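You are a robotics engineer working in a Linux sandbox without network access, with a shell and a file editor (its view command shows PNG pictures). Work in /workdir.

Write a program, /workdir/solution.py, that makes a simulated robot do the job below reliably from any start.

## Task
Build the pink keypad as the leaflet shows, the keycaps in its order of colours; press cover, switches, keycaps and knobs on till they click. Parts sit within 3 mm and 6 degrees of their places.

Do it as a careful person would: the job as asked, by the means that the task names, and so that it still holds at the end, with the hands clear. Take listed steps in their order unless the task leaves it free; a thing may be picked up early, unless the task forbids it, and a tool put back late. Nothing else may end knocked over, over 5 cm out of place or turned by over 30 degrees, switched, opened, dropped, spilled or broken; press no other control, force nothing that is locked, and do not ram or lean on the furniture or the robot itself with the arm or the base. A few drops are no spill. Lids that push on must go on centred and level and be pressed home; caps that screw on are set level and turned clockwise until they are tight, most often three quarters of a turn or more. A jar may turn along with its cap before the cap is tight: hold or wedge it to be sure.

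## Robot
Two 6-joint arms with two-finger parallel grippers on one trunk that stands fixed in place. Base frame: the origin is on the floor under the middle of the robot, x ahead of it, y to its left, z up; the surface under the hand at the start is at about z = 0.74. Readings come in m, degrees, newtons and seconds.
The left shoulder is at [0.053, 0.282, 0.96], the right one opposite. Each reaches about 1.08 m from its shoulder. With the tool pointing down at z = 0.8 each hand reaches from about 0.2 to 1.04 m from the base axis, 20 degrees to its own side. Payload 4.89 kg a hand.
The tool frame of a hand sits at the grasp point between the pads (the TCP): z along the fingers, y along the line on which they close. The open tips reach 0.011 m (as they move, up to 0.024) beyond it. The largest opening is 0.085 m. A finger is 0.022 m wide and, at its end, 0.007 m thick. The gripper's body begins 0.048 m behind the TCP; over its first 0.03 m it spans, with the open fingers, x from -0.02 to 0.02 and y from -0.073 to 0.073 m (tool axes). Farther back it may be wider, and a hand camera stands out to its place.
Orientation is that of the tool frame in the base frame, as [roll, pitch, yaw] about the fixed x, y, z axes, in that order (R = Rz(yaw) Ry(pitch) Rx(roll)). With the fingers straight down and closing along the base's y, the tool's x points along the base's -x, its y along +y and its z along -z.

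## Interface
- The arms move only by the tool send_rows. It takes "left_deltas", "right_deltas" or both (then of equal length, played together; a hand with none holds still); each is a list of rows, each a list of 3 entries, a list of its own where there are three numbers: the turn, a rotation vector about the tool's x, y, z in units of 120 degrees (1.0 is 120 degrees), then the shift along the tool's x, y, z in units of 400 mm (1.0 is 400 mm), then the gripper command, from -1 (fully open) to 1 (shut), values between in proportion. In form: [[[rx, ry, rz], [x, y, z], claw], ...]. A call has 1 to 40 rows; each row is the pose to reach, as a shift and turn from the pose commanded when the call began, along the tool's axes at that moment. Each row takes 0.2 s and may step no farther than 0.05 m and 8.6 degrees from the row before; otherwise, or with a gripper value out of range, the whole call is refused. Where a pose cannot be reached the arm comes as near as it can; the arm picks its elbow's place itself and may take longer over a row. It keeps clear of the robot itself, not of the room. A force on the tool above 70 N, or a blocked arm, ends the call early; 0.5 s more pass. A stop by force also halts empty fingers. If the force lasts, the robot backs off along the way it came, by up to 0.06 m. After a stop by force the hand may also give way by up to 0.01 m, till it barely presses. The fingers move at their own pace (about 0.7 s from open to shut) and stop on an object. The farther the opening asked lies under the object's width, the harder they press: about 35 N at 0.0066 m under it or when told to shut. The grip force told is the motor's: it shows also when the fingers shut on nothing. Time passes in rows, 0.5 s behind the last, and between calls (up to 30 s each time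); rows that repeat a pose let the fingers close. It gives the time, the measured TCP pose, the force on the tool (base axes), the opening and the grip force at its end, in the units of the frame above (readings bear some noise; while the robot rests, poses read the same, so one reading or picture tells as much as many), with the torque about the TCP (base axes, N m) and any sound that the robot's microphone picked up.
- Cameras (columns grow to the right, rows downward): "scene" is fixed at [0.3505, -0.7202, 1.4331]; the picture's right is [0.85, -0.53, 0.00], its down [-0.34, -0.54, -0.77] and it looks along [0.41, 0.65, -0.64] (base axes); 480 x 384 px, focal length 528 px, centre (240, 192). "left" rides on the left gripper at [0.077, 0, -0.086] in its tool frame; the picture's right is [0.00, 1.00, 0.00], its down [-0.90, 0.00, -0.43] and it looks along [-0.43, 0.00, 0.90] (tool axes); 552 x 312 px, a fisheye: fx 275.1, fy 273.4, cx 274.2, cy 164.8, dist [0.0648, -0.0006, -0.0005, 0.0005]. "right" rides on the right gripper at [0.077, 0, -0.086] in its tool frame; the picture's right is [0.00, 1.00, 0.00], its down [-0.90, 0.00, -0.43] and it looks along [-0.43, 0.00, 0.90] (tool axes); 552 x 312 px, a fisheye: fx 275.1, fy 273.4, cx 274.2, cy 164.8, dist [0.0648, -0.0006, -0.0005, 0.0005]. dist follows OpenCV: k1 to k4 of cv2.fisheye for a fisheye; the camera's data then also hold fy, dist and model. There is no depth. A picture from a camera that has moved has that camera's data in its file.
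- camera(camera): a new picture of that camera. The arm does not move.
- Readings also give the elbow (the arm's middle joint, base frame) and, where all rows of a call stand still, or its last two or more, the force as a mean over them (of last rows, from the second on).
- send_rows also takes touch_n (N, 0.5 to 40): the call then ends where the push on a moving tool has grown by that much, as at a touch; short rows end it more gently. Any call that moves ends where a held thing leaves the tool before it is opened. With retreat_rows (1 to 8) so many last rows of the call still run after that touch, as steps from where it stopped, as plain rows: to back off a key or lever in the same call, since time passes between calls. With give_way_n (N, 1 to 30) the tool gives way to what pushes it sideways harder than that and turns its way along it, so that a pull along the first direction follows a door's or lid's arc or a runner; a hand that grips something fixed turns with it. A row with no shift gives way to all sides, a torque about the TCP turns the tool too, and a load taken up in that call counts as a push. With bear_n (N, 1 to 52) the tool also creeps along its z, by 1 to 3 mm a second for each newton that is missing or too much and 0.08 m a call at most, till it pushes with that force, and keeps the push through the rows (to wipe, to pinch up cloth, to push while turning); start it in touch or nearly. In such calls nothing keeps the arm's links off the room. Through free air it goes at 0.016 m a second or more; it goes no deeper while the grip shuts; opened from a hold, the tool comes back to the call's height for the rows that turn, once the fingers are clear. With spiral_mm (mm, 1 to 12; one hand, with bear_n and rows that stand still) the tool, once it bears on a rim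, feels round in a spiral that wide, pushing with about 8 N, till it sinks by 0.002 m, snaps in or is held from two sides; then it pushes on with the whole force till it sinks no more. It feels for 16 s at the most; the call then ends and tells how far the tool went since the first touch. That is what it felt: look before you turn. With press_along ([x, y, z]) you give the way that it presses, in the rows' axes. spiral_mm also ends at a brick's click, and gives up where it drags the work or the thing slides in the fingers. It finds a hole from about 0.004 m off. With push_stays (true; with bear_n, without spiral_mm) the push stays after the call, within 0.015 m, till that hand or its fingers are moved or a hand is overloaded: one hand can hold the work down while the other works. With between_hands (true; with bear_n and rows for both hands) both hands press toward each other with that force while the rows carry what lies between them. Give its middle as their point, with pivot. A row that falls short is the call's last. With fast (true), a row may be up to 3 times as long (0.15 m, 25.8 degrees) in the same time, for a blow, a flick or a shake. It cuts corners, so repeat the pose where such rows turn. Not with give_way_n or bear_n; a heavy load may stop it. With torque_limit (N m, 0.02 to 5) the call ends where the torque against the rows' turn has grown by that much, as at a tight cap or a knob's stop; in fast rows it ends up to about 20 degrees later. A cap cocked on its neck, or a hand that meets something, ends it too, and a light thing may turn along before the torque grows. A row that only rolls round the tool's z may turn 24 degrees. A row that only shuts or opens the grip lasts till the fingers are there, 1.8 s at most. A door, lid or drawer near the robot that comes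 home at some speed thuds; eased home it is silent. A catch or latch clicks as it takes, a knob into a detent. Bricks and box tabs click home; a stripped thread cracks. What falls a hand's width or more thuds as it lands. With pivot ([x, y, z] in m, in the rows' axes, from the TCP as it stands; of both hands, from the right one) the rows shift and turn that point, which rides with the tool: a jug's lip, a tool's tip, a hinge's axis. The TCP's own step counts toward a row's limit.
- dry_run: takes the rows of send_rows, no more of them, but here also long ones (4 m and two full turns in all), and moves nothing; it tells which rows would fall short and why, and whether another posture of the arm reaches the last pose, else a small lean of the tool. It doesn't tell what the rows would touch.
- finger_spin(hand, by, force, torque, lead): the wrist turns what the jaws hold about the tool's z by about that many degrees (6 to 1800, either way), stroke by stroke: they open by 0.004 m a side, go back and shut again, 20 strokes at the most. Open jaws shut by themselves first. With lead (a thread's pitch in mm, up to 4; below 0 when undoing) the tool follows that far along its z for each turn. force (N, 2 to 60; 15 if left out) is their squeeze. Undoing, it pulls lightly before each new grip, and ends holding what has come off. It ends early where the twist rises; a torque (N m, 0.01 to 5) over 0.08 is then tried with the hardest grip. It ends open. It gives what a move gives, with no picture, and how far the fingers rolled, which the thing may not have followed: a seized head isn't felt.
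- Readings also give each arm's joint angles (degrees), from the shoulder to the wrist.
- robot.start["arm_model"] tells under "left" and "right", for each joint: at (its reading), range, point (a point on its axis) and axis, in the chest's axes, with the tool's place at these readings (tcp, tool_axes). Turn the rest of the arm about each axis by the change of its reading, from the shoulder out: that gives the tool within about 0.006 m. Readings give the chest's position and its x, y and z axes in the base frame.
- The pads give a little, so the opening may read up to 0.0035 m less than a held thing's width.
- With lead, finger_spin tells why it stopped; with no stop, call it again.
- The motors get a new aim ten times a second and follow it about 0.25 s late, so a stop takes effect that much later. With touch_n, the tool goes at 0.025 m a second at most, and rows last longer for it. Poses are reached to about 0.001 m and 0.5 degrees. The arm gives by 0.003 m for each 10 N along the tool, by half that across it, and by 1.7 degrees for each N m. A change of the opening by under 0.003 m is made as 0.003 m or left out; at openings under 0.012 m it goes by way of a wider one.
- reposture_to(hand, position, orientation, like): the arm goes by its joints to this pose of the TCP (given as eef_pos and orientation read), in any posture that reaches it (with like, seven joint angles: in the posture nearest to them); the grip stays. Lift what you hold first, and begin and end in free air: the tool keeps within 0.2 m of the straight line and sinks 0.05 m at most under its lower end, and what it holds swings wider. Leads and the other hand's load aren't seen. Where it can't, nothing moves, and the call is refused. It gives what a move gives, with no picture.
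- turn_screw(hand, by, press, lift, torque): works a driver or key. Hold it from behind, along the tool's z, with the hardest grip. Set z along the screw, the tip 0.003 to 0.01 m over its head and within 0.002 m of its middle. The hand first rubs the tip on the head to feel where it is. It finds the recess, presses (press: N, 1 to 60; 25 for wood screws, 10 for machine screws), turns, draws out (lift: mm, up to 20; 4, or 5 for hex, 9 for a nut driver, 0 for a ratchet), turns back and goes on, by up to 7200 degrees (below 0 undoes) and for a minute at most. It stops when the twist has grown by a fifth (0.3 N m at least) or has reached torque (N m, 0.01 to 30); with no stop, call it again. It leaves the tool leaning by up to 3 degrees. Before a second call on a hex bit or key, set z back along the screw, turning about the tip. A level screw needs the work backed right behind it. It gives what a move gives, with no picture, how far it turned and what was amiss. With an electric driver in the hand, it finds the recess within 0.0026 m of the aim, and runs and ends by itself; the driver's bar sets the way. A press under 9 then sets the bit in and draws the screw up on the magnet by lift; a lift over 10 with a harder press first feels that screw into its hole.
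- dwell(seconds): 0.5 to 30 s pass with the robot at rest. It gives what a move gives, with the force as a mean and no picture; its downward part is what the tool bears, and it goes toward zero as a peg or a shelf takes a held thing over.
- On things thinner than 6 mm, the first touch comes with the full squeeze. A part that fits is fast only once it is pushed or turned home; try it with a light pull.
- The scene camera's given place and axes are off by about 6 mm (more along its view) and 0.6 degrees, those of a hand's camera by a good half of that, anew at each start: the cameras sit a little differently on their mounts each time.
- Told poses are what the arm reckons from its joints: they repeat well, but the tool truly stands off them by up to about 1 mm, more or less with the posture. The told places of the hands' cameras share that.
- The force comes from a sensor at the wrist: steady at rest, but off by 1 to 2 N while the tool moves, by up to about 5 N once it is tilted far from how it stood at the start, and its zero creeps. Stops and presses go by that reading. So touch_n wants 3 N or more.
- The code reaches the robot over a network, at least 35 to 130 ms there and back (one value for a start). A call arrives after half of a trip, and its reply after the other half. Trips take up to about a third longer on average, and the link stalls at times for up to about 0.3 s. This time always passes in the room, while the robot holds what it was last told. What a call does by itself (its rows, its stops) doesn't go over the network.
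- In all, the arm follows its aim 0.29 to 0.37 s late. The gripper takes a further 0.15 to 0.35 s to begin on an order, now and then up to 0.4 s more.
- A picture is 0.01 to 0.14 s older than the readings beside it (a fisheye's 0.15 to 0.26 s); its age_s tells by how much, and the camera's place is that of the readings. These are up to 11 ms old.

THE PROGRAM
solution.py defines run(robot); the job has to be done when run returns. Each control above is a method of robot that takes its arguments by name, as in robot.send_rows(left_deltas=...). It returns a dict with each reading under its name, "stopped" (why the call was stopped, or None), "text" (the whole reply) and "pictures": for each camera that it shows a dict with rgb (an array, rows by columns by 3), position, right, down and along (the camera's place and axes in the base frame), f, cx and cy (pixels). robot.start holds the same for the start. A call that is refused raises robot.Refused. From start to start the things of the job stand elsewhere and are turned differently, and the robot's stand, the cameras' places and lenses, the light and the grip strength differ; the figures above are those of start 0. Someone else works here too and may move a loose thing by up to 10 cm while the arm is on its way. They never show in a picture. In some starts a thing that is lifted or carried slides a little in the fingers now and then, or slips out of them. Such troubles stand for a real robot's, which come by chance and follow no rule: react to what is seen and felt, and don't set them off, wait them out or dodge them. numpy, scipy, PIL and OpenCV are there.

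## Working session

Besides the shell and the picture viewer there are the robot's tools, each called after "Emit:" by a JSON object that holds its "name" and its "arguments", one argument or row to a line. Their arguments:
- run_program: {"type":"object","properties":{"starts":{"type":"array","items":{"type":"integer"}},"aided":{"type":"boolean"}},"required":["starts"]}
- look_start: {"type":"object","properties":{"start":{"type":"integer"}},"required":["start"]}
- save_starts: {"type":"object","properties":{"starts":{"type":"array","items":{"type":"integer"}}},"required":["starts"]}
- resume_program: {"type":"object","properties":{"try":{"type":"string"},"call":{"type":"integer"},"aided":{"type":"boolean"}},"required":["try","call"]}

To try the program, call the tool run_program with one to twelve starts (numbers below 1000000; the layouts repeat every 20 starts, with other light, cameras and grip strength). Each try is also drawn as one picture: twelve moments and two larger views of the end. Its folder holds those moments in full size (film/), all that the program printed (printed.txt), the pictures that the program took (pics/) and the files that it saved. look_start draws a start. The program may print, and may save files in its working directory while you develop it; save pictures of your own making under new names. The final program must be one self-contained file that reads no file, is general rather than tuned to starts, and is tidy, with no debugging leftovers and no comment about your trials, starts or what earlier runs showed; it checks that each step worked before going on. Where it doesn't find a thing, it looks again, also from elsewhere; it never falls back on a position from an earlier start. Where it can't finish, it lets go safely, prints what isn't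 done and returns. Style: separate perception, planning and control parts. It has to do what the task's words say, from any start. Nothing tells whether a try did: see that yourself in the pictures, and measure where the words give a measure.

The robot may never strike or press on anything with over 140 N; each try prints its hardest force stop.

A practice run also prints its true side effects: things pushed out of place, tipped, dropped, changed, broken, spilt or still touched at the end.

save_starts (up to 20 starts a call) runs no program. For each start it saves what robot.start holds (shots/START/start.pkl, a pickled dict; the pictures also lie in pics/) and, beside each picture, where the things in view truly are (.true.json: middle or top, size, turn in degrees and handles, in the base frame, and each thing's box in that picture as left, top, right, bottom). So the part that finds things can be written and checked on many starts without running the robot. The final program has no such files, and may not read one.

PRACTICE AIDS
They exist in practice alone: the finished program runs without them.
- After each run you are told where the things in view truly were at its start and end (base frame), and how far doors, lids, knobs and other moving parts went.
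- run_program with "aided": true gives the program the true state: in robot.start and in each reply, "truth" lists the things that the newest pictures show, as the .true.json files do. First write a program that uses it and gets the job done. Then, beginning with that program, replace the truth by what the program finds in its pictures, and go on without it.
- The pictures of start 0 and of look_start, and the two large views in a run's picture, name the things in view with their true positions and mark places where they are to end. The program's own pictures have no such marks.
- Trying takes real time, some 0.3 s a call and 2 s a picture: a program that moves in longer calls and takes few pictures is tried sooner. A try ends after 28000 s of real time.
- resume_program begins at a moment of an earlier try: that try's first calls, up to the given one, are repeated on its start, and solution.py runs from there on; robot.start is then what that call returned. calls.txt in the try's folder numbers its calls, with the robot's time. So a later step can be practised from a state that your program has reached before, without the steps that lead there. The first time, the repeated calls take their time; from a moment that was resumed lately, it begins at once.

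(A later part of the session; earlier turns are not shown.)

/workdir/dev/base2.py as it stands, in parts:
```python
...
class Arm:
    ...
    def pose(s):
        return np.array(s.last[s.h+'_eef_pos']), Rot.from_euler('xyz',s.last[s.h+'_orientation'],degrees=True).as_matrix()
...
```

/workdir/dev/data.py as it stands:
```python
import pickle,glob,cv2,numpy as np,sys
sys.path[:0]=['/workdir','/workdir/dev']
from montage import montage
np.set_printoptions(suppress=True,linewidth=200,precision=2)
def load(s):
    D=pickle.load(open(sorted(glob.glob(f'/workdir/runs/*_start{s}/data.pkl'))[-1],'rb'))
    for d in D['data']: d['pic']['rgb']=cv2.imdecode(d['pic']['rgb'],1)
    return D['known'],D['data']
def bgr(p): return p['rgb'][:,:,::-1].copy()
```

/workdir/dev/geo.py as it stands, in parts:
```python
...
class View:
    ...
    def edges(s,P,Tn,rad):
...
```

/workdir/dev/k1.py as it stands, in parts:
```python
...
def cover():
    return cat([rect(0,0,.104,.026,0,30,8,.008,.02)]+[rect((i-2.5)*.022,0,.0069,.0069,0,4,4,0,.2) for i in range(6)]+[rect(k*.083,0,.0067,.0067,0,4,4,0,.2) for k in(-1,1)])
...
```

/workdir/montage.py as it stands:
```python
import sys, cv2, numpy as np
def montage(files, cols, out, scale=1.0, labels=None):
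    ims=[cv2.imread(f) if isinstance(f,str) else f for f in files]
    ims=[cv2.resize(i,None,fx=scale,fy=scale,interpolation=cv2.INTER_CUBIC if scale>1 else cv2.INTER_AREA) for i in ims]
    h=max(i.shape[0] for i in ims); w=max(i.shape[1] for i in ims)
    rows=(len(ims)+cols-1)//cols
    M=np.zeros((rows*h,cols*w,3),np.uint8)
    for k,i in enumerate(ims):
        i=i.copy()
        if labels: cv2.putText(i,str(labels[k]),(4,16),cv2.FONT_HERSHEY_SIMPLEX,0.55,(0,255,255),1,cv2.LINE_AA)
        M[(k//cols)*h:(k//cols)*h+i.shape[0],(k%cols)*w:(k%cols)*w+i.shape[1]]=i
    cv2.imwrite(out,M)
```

View /workdir/viz/a.png

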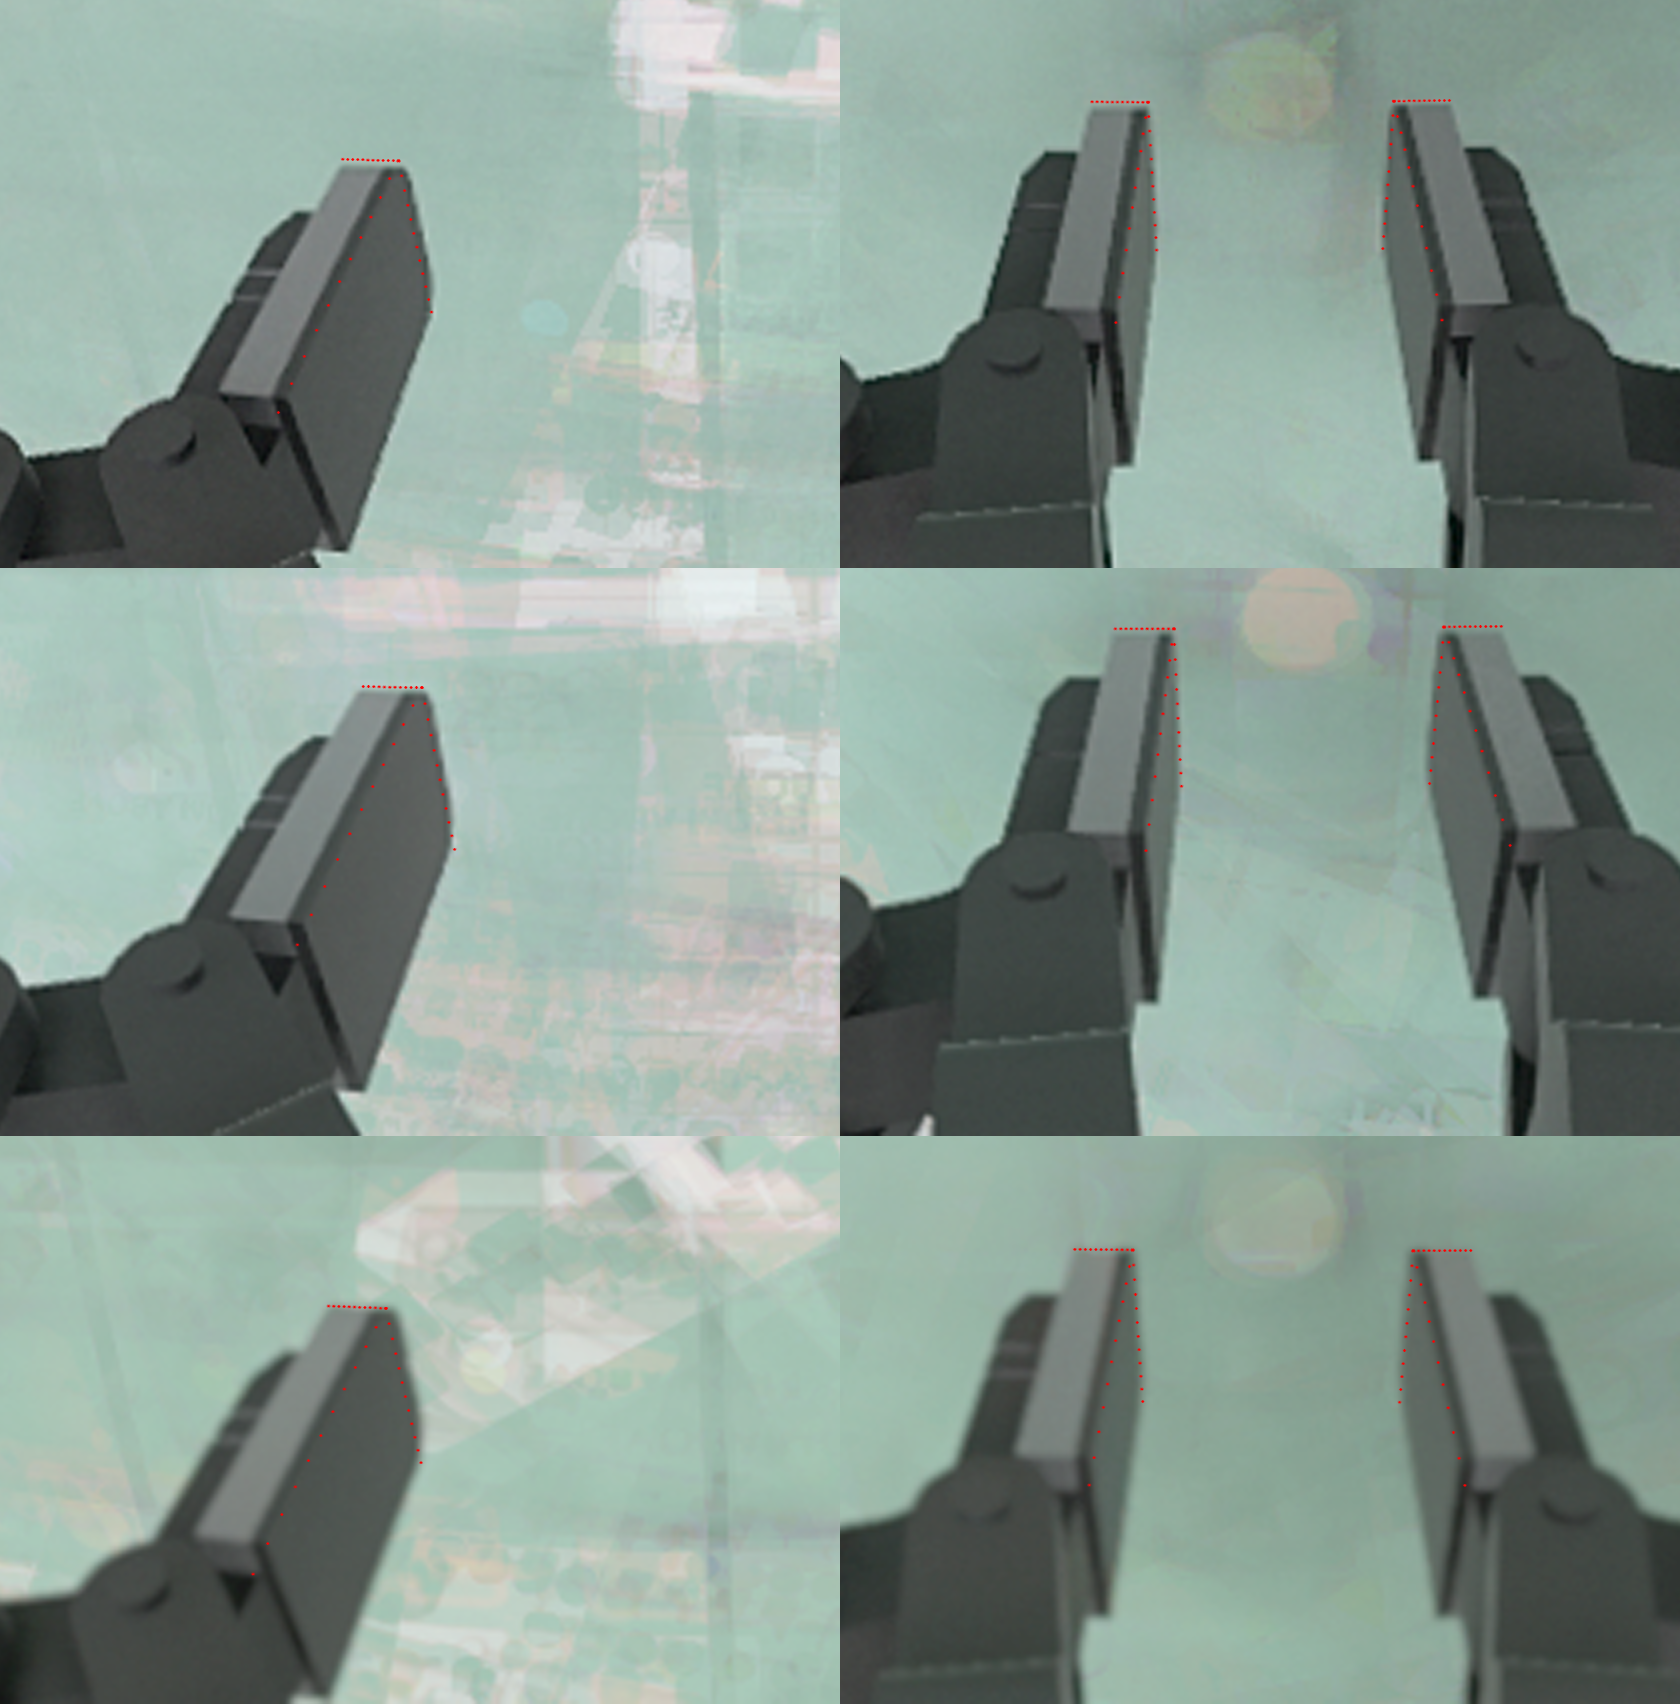

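```bash
cd /workdir; cat > src/00_head.py <<'E'
"""Builds the pink keypad: battery, board, cover, six switches, six keycaps and two knobs.

The right hand's camera surveys the table, reads the order of colours off the leaflet and measures
each part and its seat by fitting edge models. Each part is then picked, checked in the fingers,
lowered till it touches and, where it clicks, pressed till the click is heard.
"""
import itertools
from dataclasses import dataclass, field
from functools import cached_property

import cv2
import numpy as np
from numpy.linalg import inv, norm
from scipy.optimize import least_squares
from scipy.spatial.transform import Rotation


E
cat > src/20_models.py <<'E'

# ---------------------------------------------------------------------------------------------
# The kit: each part's frame lies in the middle of its foot, with x along its length
# ---------------------------------------------------------------------------------------------
# An edge model has a row for each sample: the point, the level direction out of the material,
# and the height of the wall that hangs from the edge (below 0) or stands on it (above 0).

def oblong(half_x, half_y, z, wall=0.0, corner=1.5, spacing=3.0):
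    rows = []
    for sign in (-1, 1):
        for x in np.linspace(-1, 1, max(3, int(2 * half_x / spacing))) * (half_x - corner):
            rows.append((x, sign * half_y, z, 0, sign, 0, wall))
        for y in np.linspace(-1, 1, max(3, int(2 * half_y / spacing))) * (half_y - corner):
            rows.append((sign * half_x, y, z, sign, 0, 0, wall))
    return np.array(rows, float)


def circle(radius, z, wall=0.0, count=32):
    angles = np.arange(count) * 2 * np.pi / count
    return np.array([(radius * c, radius * s, z, c, s, 0, wall)
                     for c, s in zip(np.cos(angles), np.sin(angles))])


def hollow(edges):
    return edges * [1, 1, 1, -1, -1, -1, 1]


def moved(edges, frame):
    return np.column_stack([apply(frame, edges[:, :3]), edges[:, 3:6] @ frame[:3, :3].T, edges[:, 6]])


KEY_PLACES = (-55, -33, -11, 11, 33, 55)
KNOB_PLACES = (-83, 83)
COLOURS = ('white', 'yellow', 'teal', 'purple', 'red', 'green')
TAB = np.array([-75.5, -28.5, 9.0])
SOCKET = np.array([0.0, 16.5, 3.7])

CASE_SHELL = np.vstack([oblong(104, 26, 11.8, -9.6, 8, 5), oblong(104, 26, 2.2, 9.6, 8, 5)])
CASE_INSIDE = np.vstack(
    [hollow(oblong(98.8, 21, 13.7, -8.9, 6, 5)), hollow(oblong(98.8, 21, 4.8, 8.9, 6, 5))]
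    + [moved(circle(3.45, 16.2, count=12), shift(x, y)) for x in (-66, 66) for y in (-13, 13)])
BATTERY_EDGES = np.vstack([oblong(27.8, 9, 10.5, -10.5, 2, 2), oblong(27.8, 9, 0, 10.5, 2, 2)]
                          + [[(x, y, 10.5, 1, 0, 0, 0)] for x in (-8.65, 8.65) for y in range(-7, 8, 2)])
BOARD_EDGES = np.vstack(
    [oblong(96, 20, 1.5, -1.5, 4, 4), moved(oblong(6, 3.5, 0, -2.2), shift(*SOCKET))]
    + [moved(oblong(6, 6, 6.7, -5.2), shift(x)) for x in KNOB_PLACES]
    + [moved(circle(1.87, 1.5, count=8), shift(x, 13)) for x in (-66, 66)])
COVER_RIM = oblong(104, 26, 11, -11, 8, 4)
KEY_HOLE = hollow(oblong(6.9, 6.9, 11, -1.5, 2, 2.5))
KNOB_HOLE = hollow(oblong(6.7, 6.7, 11, -1.5, 2, 2.5))
COVER_EDGES = np.vstack([COVER_RIM] + [moved(KEY_HOLE, shift(x)) for x in KEY_PLACES]
                        + [moved(KNOB_HOLE, shift(x)) for x in KNOB_PLACES])
SWITCH_EDGES = np.vstack([oblong(7.8, 7.8, 6, 0, 1.5, 1.5), circle(2.65, 15.3, -3.8, 16)])
KEYCAP_EDGES = np.vstack([circle(9, 10, -10, 40), circle(9, 0, 10, 40)])
KNOB_EDGES = circle(10, 15, -15, 48)

E
cat > src/30_view.py <<'E'

# ---------------------------------------------------------------------------------------------
# Perception: pictures
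# ---------------------------------------------------------------------------------------------

CAMERA_DRAWN = shift(76.8, 0, -85.8) @ turn(y=-25.46) @ turn(z=90)

UNSEEN, TABLE, WHITE, DARK, RED, PURPLE, BLUE, TEAL, GREEN, YELLOW, OTHER = range(11)
HUES = ((-25, RED), (35, PURPLE), (85, BLUE), (150, TEAL), (200, GREEN), (257, YELLOW), (297, OTHER))
GREY_FROM_TABLE = np.array([0.22, 0.12])


def fingertip(opening):
    """How far the fingertips reach beyond the TCP at this opening."""
    return np.sqrt(57 ** 2 - (opening / 2 - 6) ** 2) - 32.8


def finger_blocks(opening):
    """Corners of the blocks that make up the fingers, in the tool frame."""
    inner, tip = opening / 2, fingertip(opening) - 2.4
    blocks = [box_corners((-11, 11), (inner, inner + 7), (tip - 40, tip)),
              box_corners((-7, 7), (inner + 6, inner + 13), (tip - 45, tip - 8)),
              np.vstack([box_corners((-18, 18), (inner, inner + 17), (tip - 38,)),
                         box_corners((-15, 15), (inner + 37,), (tip - 50,)),
                         box_corners((-18, 18), (inner, inner + 45), (tip - 75,))])]
    return blocks + [block * [1, -1, 1] for block in blocks]


@dataclass
class Mount:
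    """Where a hand's camera sits on its tool, and how many pixels off that may be."""
    camera: np.ndarray = field(default_factory=CAMERA_DRAWN.copy)
    doubt: int = 16


class View:
    """A fisheye picture with the tool's pose, the opening and the corners of what the hand holds."""

    def __init__(self, picture, tool, opening, mount, load=None):
        self.rgb, self.tool, self.opening, self.mount, self.load = picture['rgb'], tool, opening, mount, load
        self.focal = np.array([picture['f'], picture['fy']])
        self.middle = np.array([picture['cx'], picture['cy']])
        self.lens = np.r_[np.asarray(picture['dist'])[::-1], 1]

    @property
    def camera(self):
        return self.tool @ self.mount.camera

    def project(self, points, camera=None):
        local = apply(inv(self.camera if camera is None else camera), points)
        radius = norm(local[..., :2], axis=-1) + 1e-9
        angle = np.arctan2(radius, local[..., 2])
        stretch = angle * np.polyval(self.lens, angle ** 2) / radius
        return self.middle + self.focal * local[..., :2] * stretch[..., None]

    def mask(self, blocks):
        """The pixels that these convex blocks cover."""
        mask = np.zeros(self.rgb.shape[:2], np.uint8)
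        for block in blocks:
            cv2.fillConvexPoly(mask, cv2.convexHull(self.project(block).round().astype(np.int32)), 1)
        return mask

    def clear(self, with_load=True):
        """The pixels that neither the fingers nor, if so asked, their load hide."""
        blocks = finger_blocks(self.opening) + ([self.load] if with_load and self.load is not None else [])
        hidden = self.mask([apply(self.tool, block) for block in blocks])
        return 1 - cv2.dilate(hidden, np.ones((2 * self.mount.doubt + 1,) * 2, np.uint8))

    @staticmethod
    def sample(image, pixels, method=cv2.INTER_NEAREST, border=cv2.BORDER_CONSTANT):
        grid = pixels.astype(np.float32).reshape(len(pixels), -1, 2)
        values = cv2.remap(image, grid, None, method, borderMode=border)
        return values.reshape(pixels.shape[:-1] + image.shape[2:])

    @cached_property
    def smooth(self):
        return cv2.GaussianBlur(self.rgb.astype(np.float32), (0, 0), 0.6)

    @cached_property
    def tones(self):
        """Red and blue against green, counted from grey, and the brightness against the table's."""
        level = np.log(cv2.GaussianBlur(self.smooth, (0, 0), 0.6) + 8)
        tones = level - level[..., 1:2] * np.float32([1, 0, 1])
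        tones = tones[..., [0, 2, 1]]
        some = tones[:200:4, ::4].reshape(-1, 3)
        greenish = some[(some[:, 0] + some[:, 1] < -0.25) & (some[:, 0] < -0.08)]
        table = np.median(greenish if len(greenish) else some, axis=0)
        return (tones - table - np.r_[GREY_FROM_TABLE, 0]).astype(np.float32)

    @cached_property
    def labels(self):
        red, blue, light = np.moveaxis(self.tones, -1, 0)
        hue = (np.degrees(np.arctan2(blue, red)) - HUES[0][0]) % 360 + HUES[0][0]
        labels = np.array([label for _, label in HUES], np.uint8)[np.digitize(hue, [h for h, _ in HUES]) - 1]
        grey = np.hypot(red, blue) < 0.14
        labels[grey] = np.where(light[grey] > -0.12, WHITE, DARK)
        labels[np.hypot(red + GREY_FROM_TABLE[0], blue + GREY_FROM_TABLE[1]) < 0.115] = TABLE
        return labels

    def chart(self, points, slant=58):
        """The labels at these points; unseen where hidden or more than slant degrees from below the camera."""
        labels = self.sample(self.labels * self.clear(), self.project(points))
        sight = points - place(self.camera)
        return labels * (-sight[..., 2] > norm(sight, axis=-1) * np.cos(np.radians(slant)))


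def grid(xs, ys, z):
    """Level points, indexed by x and then by y."""
    return np.stack(np.meshgrid(xs, ys, [z], indexing='ij'), -1)[:, :, 0].astype(float)

E
cat > src/40_fit.py <<'E'

# ---------------------------------------------------------------------------------------------
# Perception: fitting edge models
# ---------------------------------------------------------------------------------------------

PROFILE_STEP = 0.25


@dataclass
class Fit:
    pose: np.ndarray
    quality: float = 0.0
    points: np.ndarray = field(default_factory=lambda: np.zeros((0, 3)))


def visible_edges(view, edges, frame, clear):
    """The samples that show as a clean edge: their points, pixels and normals in the picture."""
    points, outward = apply(frame, edges[:, :3]), edges[:, 3:6] @ frame[:3, :3].T
    wall, up = edges[:, 6], frame[:3, 2]
    pixels = view.project(points)
    along = view.project(points + 0.1 * np.cross(up, outward)) - pixels
    normals = along[:, ::-1] * [1, -1] / (norm(along, axis=1, keepdims=True) + 1e-9)
    band = abs(((view.project(points + wall[:, None] * up) - pixels) * normals).sum(1))
    facing = ((place(view.camera) - points) * outward).sum(1) > 0
    clean = facing & (band > 2.5) | (wall <= 0) & (~facing | (band < 1.0))
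    inside = ((pixels > 3) & (pixels < np.array(clear.shape[::-1]) - 4)).all(1)
    use = clean & inside & (view.sample(clear, pixels) > 0)
    return edges[use, :3], pixels[use], normals[use]


def edge_profiles(view, pixels, normals, reach):
    """The contrast across each sample, from -reach to reach pixels along its normal."""
    offsets = np.arange(-reach - 0.5, reach + 0.51, PROFILE_STEP)
    lines = pixels[:, None] + offsets[:, None] * normals[:, None]
    aside = normals[:, None, ::-1] * [1, -1]
    colour = sum(view.sample(view.smooth, lines + k * aside, cv2.INTER_CUBIC, cv2.BORDER_REPLICATE)
                 for k in (-1, 0, 1)) / 3
    return norm(colour[:, 4:] - colour[:, :-4], axis=2), colour[:, 2:-2].mean(2)


def measure_edges(views, clears, edges, frame, reach):
    """For all views together: the points, their contrast and brightness profiles, and how far
    each point shifts along its normal for each of the pose's six steps."""
    found = []
    for view, clear in zip(views, clears):
        points, pixels, normals = visible_edges(view, edges, frame, clear)
        if len(points):
            slopes = [((view.project(apply(frame @ twist(step), points)) - pixels) * normals).sum(1) / 0.1
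                      for step in 0.1 * np.eye(6)]
            found.append((points, *edge_profiles(view, pixels, normals, reach), np.transpose(slopes)))
    return [np.concatenate(column) for column in zip(*found)]


def best_step(contrast, brightness, slopes, spread):
    """The step within the spread that lays the most samples on edges, by a narrowing random search."""
    relative = contrast / (brightness + 40)
    evidence = (relative / (relative + 0.08)).astype(np.float32)
    first = np.arange(len(evidence)) * evidence.shape[1]
    random = np.random.default_rng(0)
    steps = random.uniform(-1, 1, (3000, 6)) * spread
    for blur, scatter in ((6, 0.25), (4, 0.12), (3, 0.06), (2, 0.03), (1, 0.0)):
        table = cv2.GaussianBlur(evidence, (0, 1), blur, sigmaY=0.1).ravel()
        index = steps @ slopes.T / PROFILE_STEP + evidence.shape[1] / 2
        scores = table[first + index.clip(0, evidence.shape[1] - 1).astype(int)].sum(1)
        best = steps[np.argsort(-scores)[:40]]
        children = best.repeat(25, 0) + random.normal(size=(1000, 6)) * spread * scatter
        steps = np.vstack([best, children.clip(-spread, spread)])
    return steps[0]


def fit_edges(views, edges, guess, spread, doubt, hiding=(), held=False):
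    """Fit a model to the views. Its pose is sought within spread of the guess and then polished,
    with doubt as the guess's standard error; both are three shifts and three turns in the part's
    frame. Blocks in hiding stand in front of the model."""
    spread, doubt = np.array(spread, float), np.array(doubt, float)
    clears = [view.clear(not held) * (1 - view.mask(hiding)) for view in views]
    step = np.zeros(6)
    for share in (1.0, 0.3):
        probe = measure_edges(views, clears, edges, guess @ twist(step), 1)
        if not probe:
            return Fit(guess)
        reach = int(min(50, (abs(probe[3]) @ spread).max() * share + 3))
        step += best_step(*measure_edges(views, clears, edges, guess @ twist(step), reach)[1:], spread * share)
    for reach in (2.0, 1.5, 1.5):
        found = measure_edges(views, clears, edges, guess @ twist(step), reach)
        if not found or len(found[0]) < 12:
            return Fit(guess)
        points, contrast, brightness, slopes = found
        rows, peak = np.arange(len(points)), contrast[:, 1:-1].argmax(1) + 1
        before, top, after = (contrast[rows, peak + k] for k in (-1, 0, 1))
        offsets = (peak + (0.5 * (before - after) / (before - 2 * top + after - 1e-6)).clip(-1, 1)) * PROFILE_STEP - reach
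        strong = (top >= np.maximum(before, after)) & (top > 0.035 * (brightness[rows, peak] + 40))
        change = np.zeros(6)
        for _ in range(5):
            weights = strong / (0.35 ** 2 + (offsets - slopes @ change) ** 2)
            change = np.linalg.solve(slopes.T * weights @ slopes + np.diag(doubt ** -2.0),
                                     slopes.T * weights @ offsets - step / doubt ** 2)
        step += change
    matched = strong & (abs(offsets - slopes @ change) < 0.8)
    return Fit(guess @ twist(step), matched.mean(), points[matched])

E
cat > dev/lib.py <<'E'
import glob,types,sys
sys.path[:0]=['/workdir/dev','/workdir']
def source(): return ''.join(open(f).read() for f in sorted(glob.glob('/workdir/src/*.py')))
exec(compile(source(),'solution','exec'))
from data import load,bgr,montage,pickle
def told_tool(pic):
    R=np.array([pic['right'],pic['down'],pic['along']]).T; U,_,V=np.linalg.svd(R)
    return pose(np.array(pic['position'])*1e3,U@V)@inv(CAMERA_DRAWN)
def mkview(d,mount,mode='told'):
    t=told_tool(d['pic']); e=pose(d['pose'][0]*1e3,d['pose'][1])
    return View(d['pic'],{'told':t,'eef':e,'mix':pose(place(e),t[:3,:3])}[mode],d['w']*1e3,mount)
def mount_of(s):
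    C=pickle.load(open('/workdir/dev/cal.pkl','rb'))[s].copy(); C[:3,3]*=1e3
    return Mount(CAMERA_DRAWN@C,2)
def overlay(v,edges,frame,sc=2,held=False,crop=None):
    im=cv2.resize(v.rgb[:,:,::-1],None,fx=sc,fy=sc,interpolation=cv2.INTER_CUBIC)
    P,px,n=visible_edges(v,edges,frame,v.clear(not held))
    for u in px: cv2.circle(im,tuple(np.round(((u+.5)*sc-.5)*8).astype(int)),7,(0,0,255),-1,cv2.LINE_AA,3)
    if crop: im=cv2.getRectSubPix(im,(crop[0]*sc,crop[1]*sc),tuple(map(float,v.project(place(frame)+[0,0,8])*sc)))
    return im
PAL=np.array([(0,0,0),(90,130,80),(255,255,255),(70,70,70),(60,60,255),(200,0,150),(160,40,0),(220,220,0),(0,255,0),(0,230,255),(0,110,190)],np.uint8)
E
cat > /tmp/a.py <<'E'
from lib import *
ims=[]
for s,I in((21,(5,30)),(26,(6,40)),(32,(3,9)),(39,(5,22)),(30,(4,10))):
    K,D=load(s); m=mount_of(s)
    for i in I:
        v=mkview(D[i],m); im=bgr(D[i]['pic']); c=v.clear(); im[cv2.morphologyEx(c,cv2.MORPH_GRADIENT,np.ones((2,2)))>0]=(0,0,255); ims+=[im,PAL[v.labels*c]]
montage(ims,4,'viz/a.png',.8)
E
PYTHONPATH=dev python3 /tmp/a.py
```

```text
Traceback (most recent call last):
  File "/tmp/a.py", line 1, in <module>
    from lib import *
  File "/workdir/dev/lib.py", line 4, in <module>
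    exec(compile(source(),'solution','exec'))
    ~~~~^^^^^^^^^^^^^^^^^^^^^^^^^^^^^^^^^^^^^
  File "solution", line 11, in <module>
    return View(d['pic'],{'told':t,'eef':e,'mix':pose(place(e),t[:3,:3])}[mode],d['w']*1e3,mount)
    ^^^^^^
ModuleNotFoundError: No module named 'cv2'
```

View /workdir/viz/a.png

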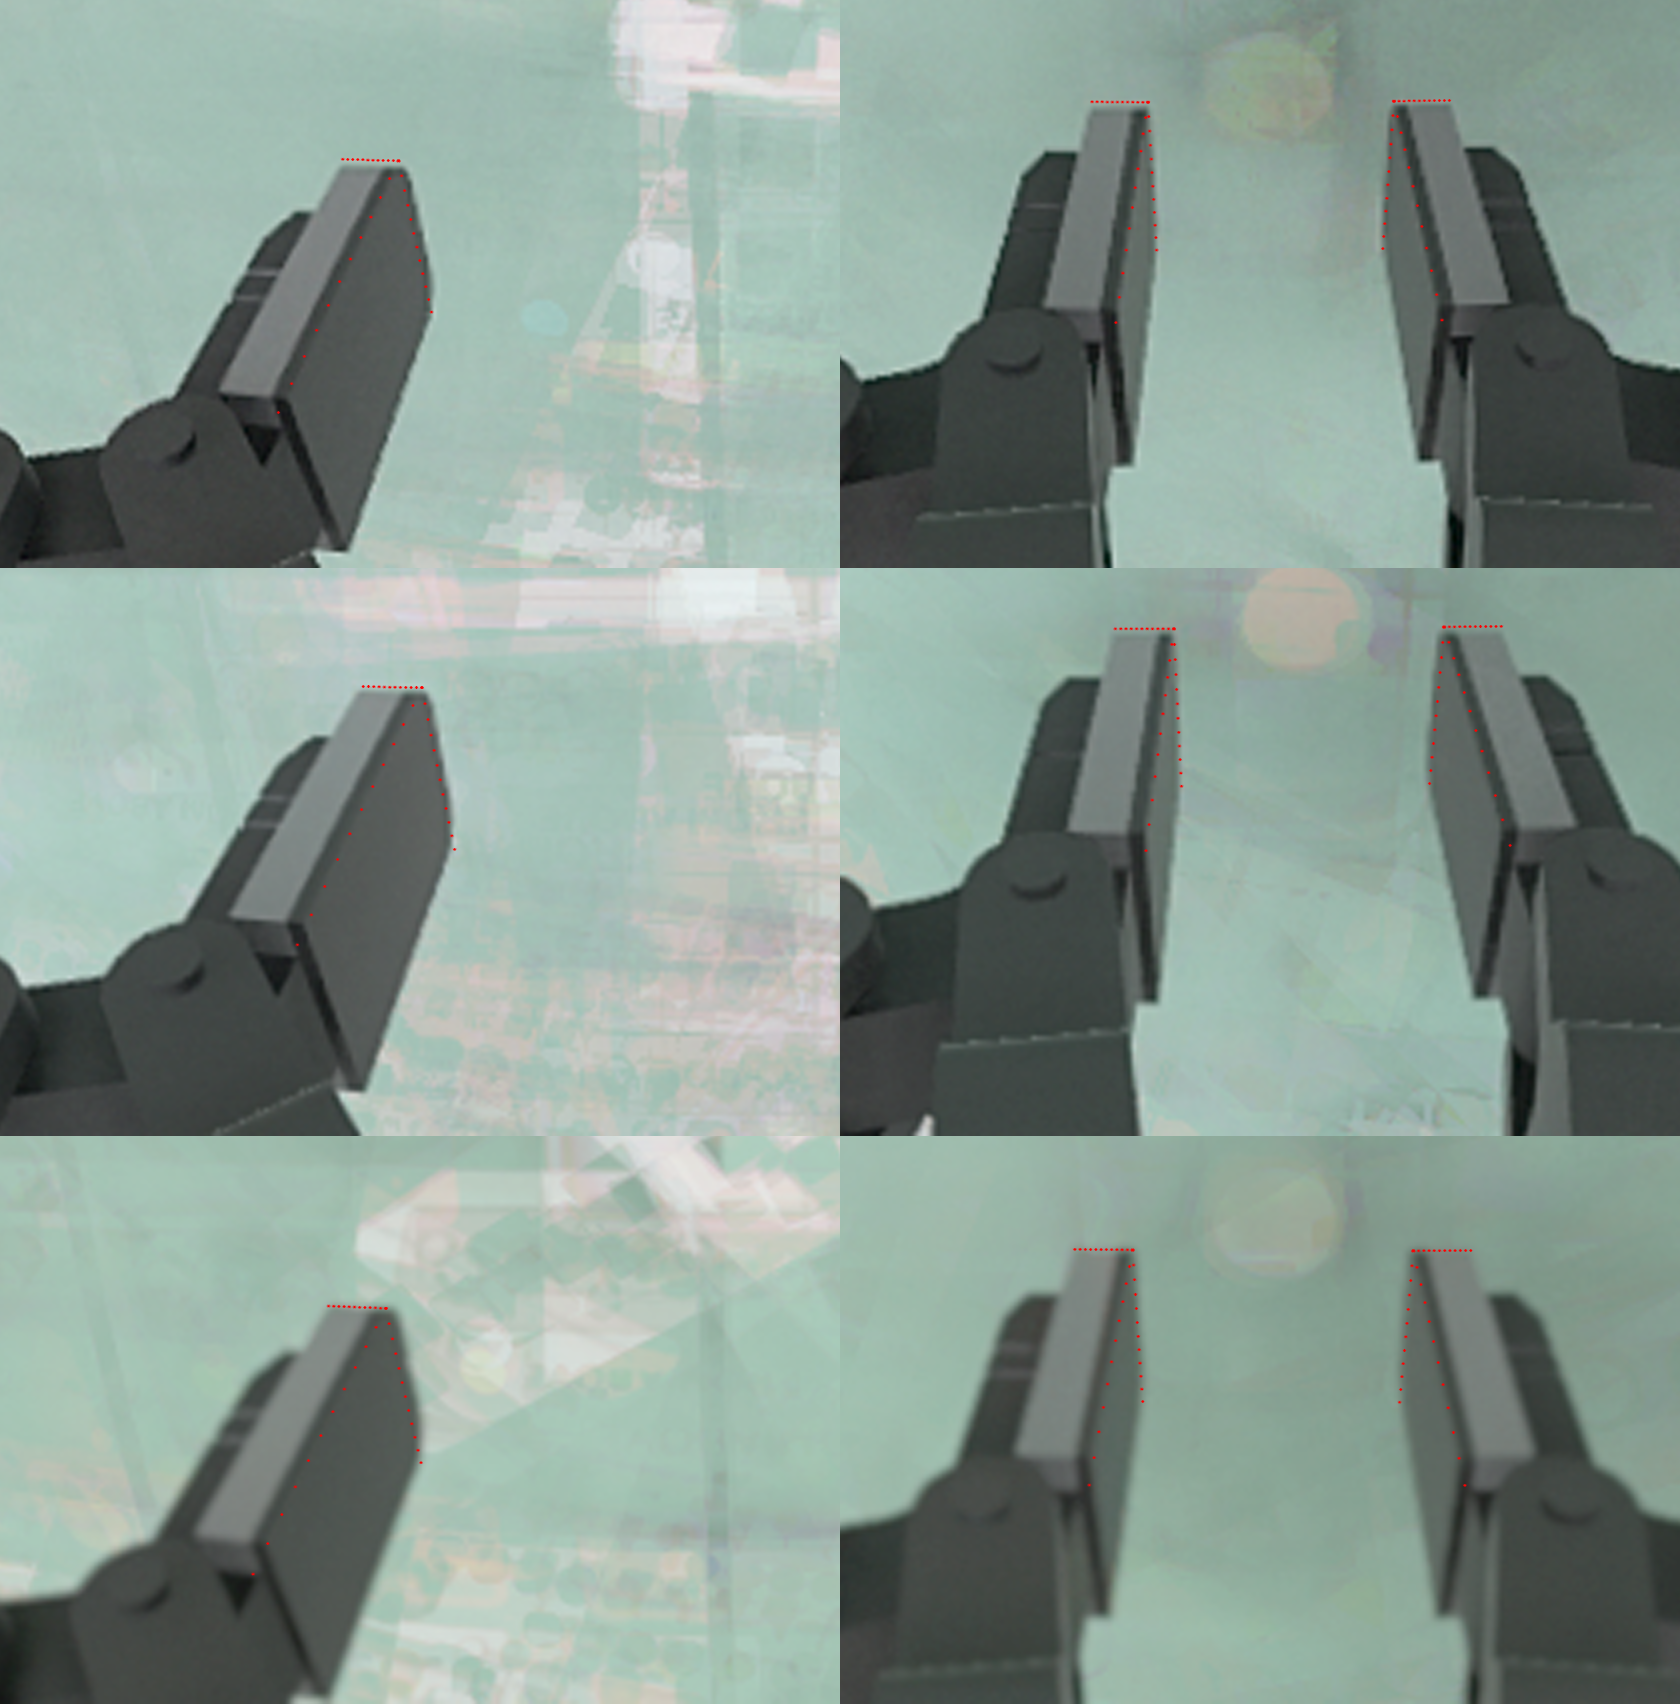

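```bash
cd /workdir; cp /tmp/a.py dev/t.py; rm viz/a.png; python3 dev/t.py
```

```text
(no output)
```

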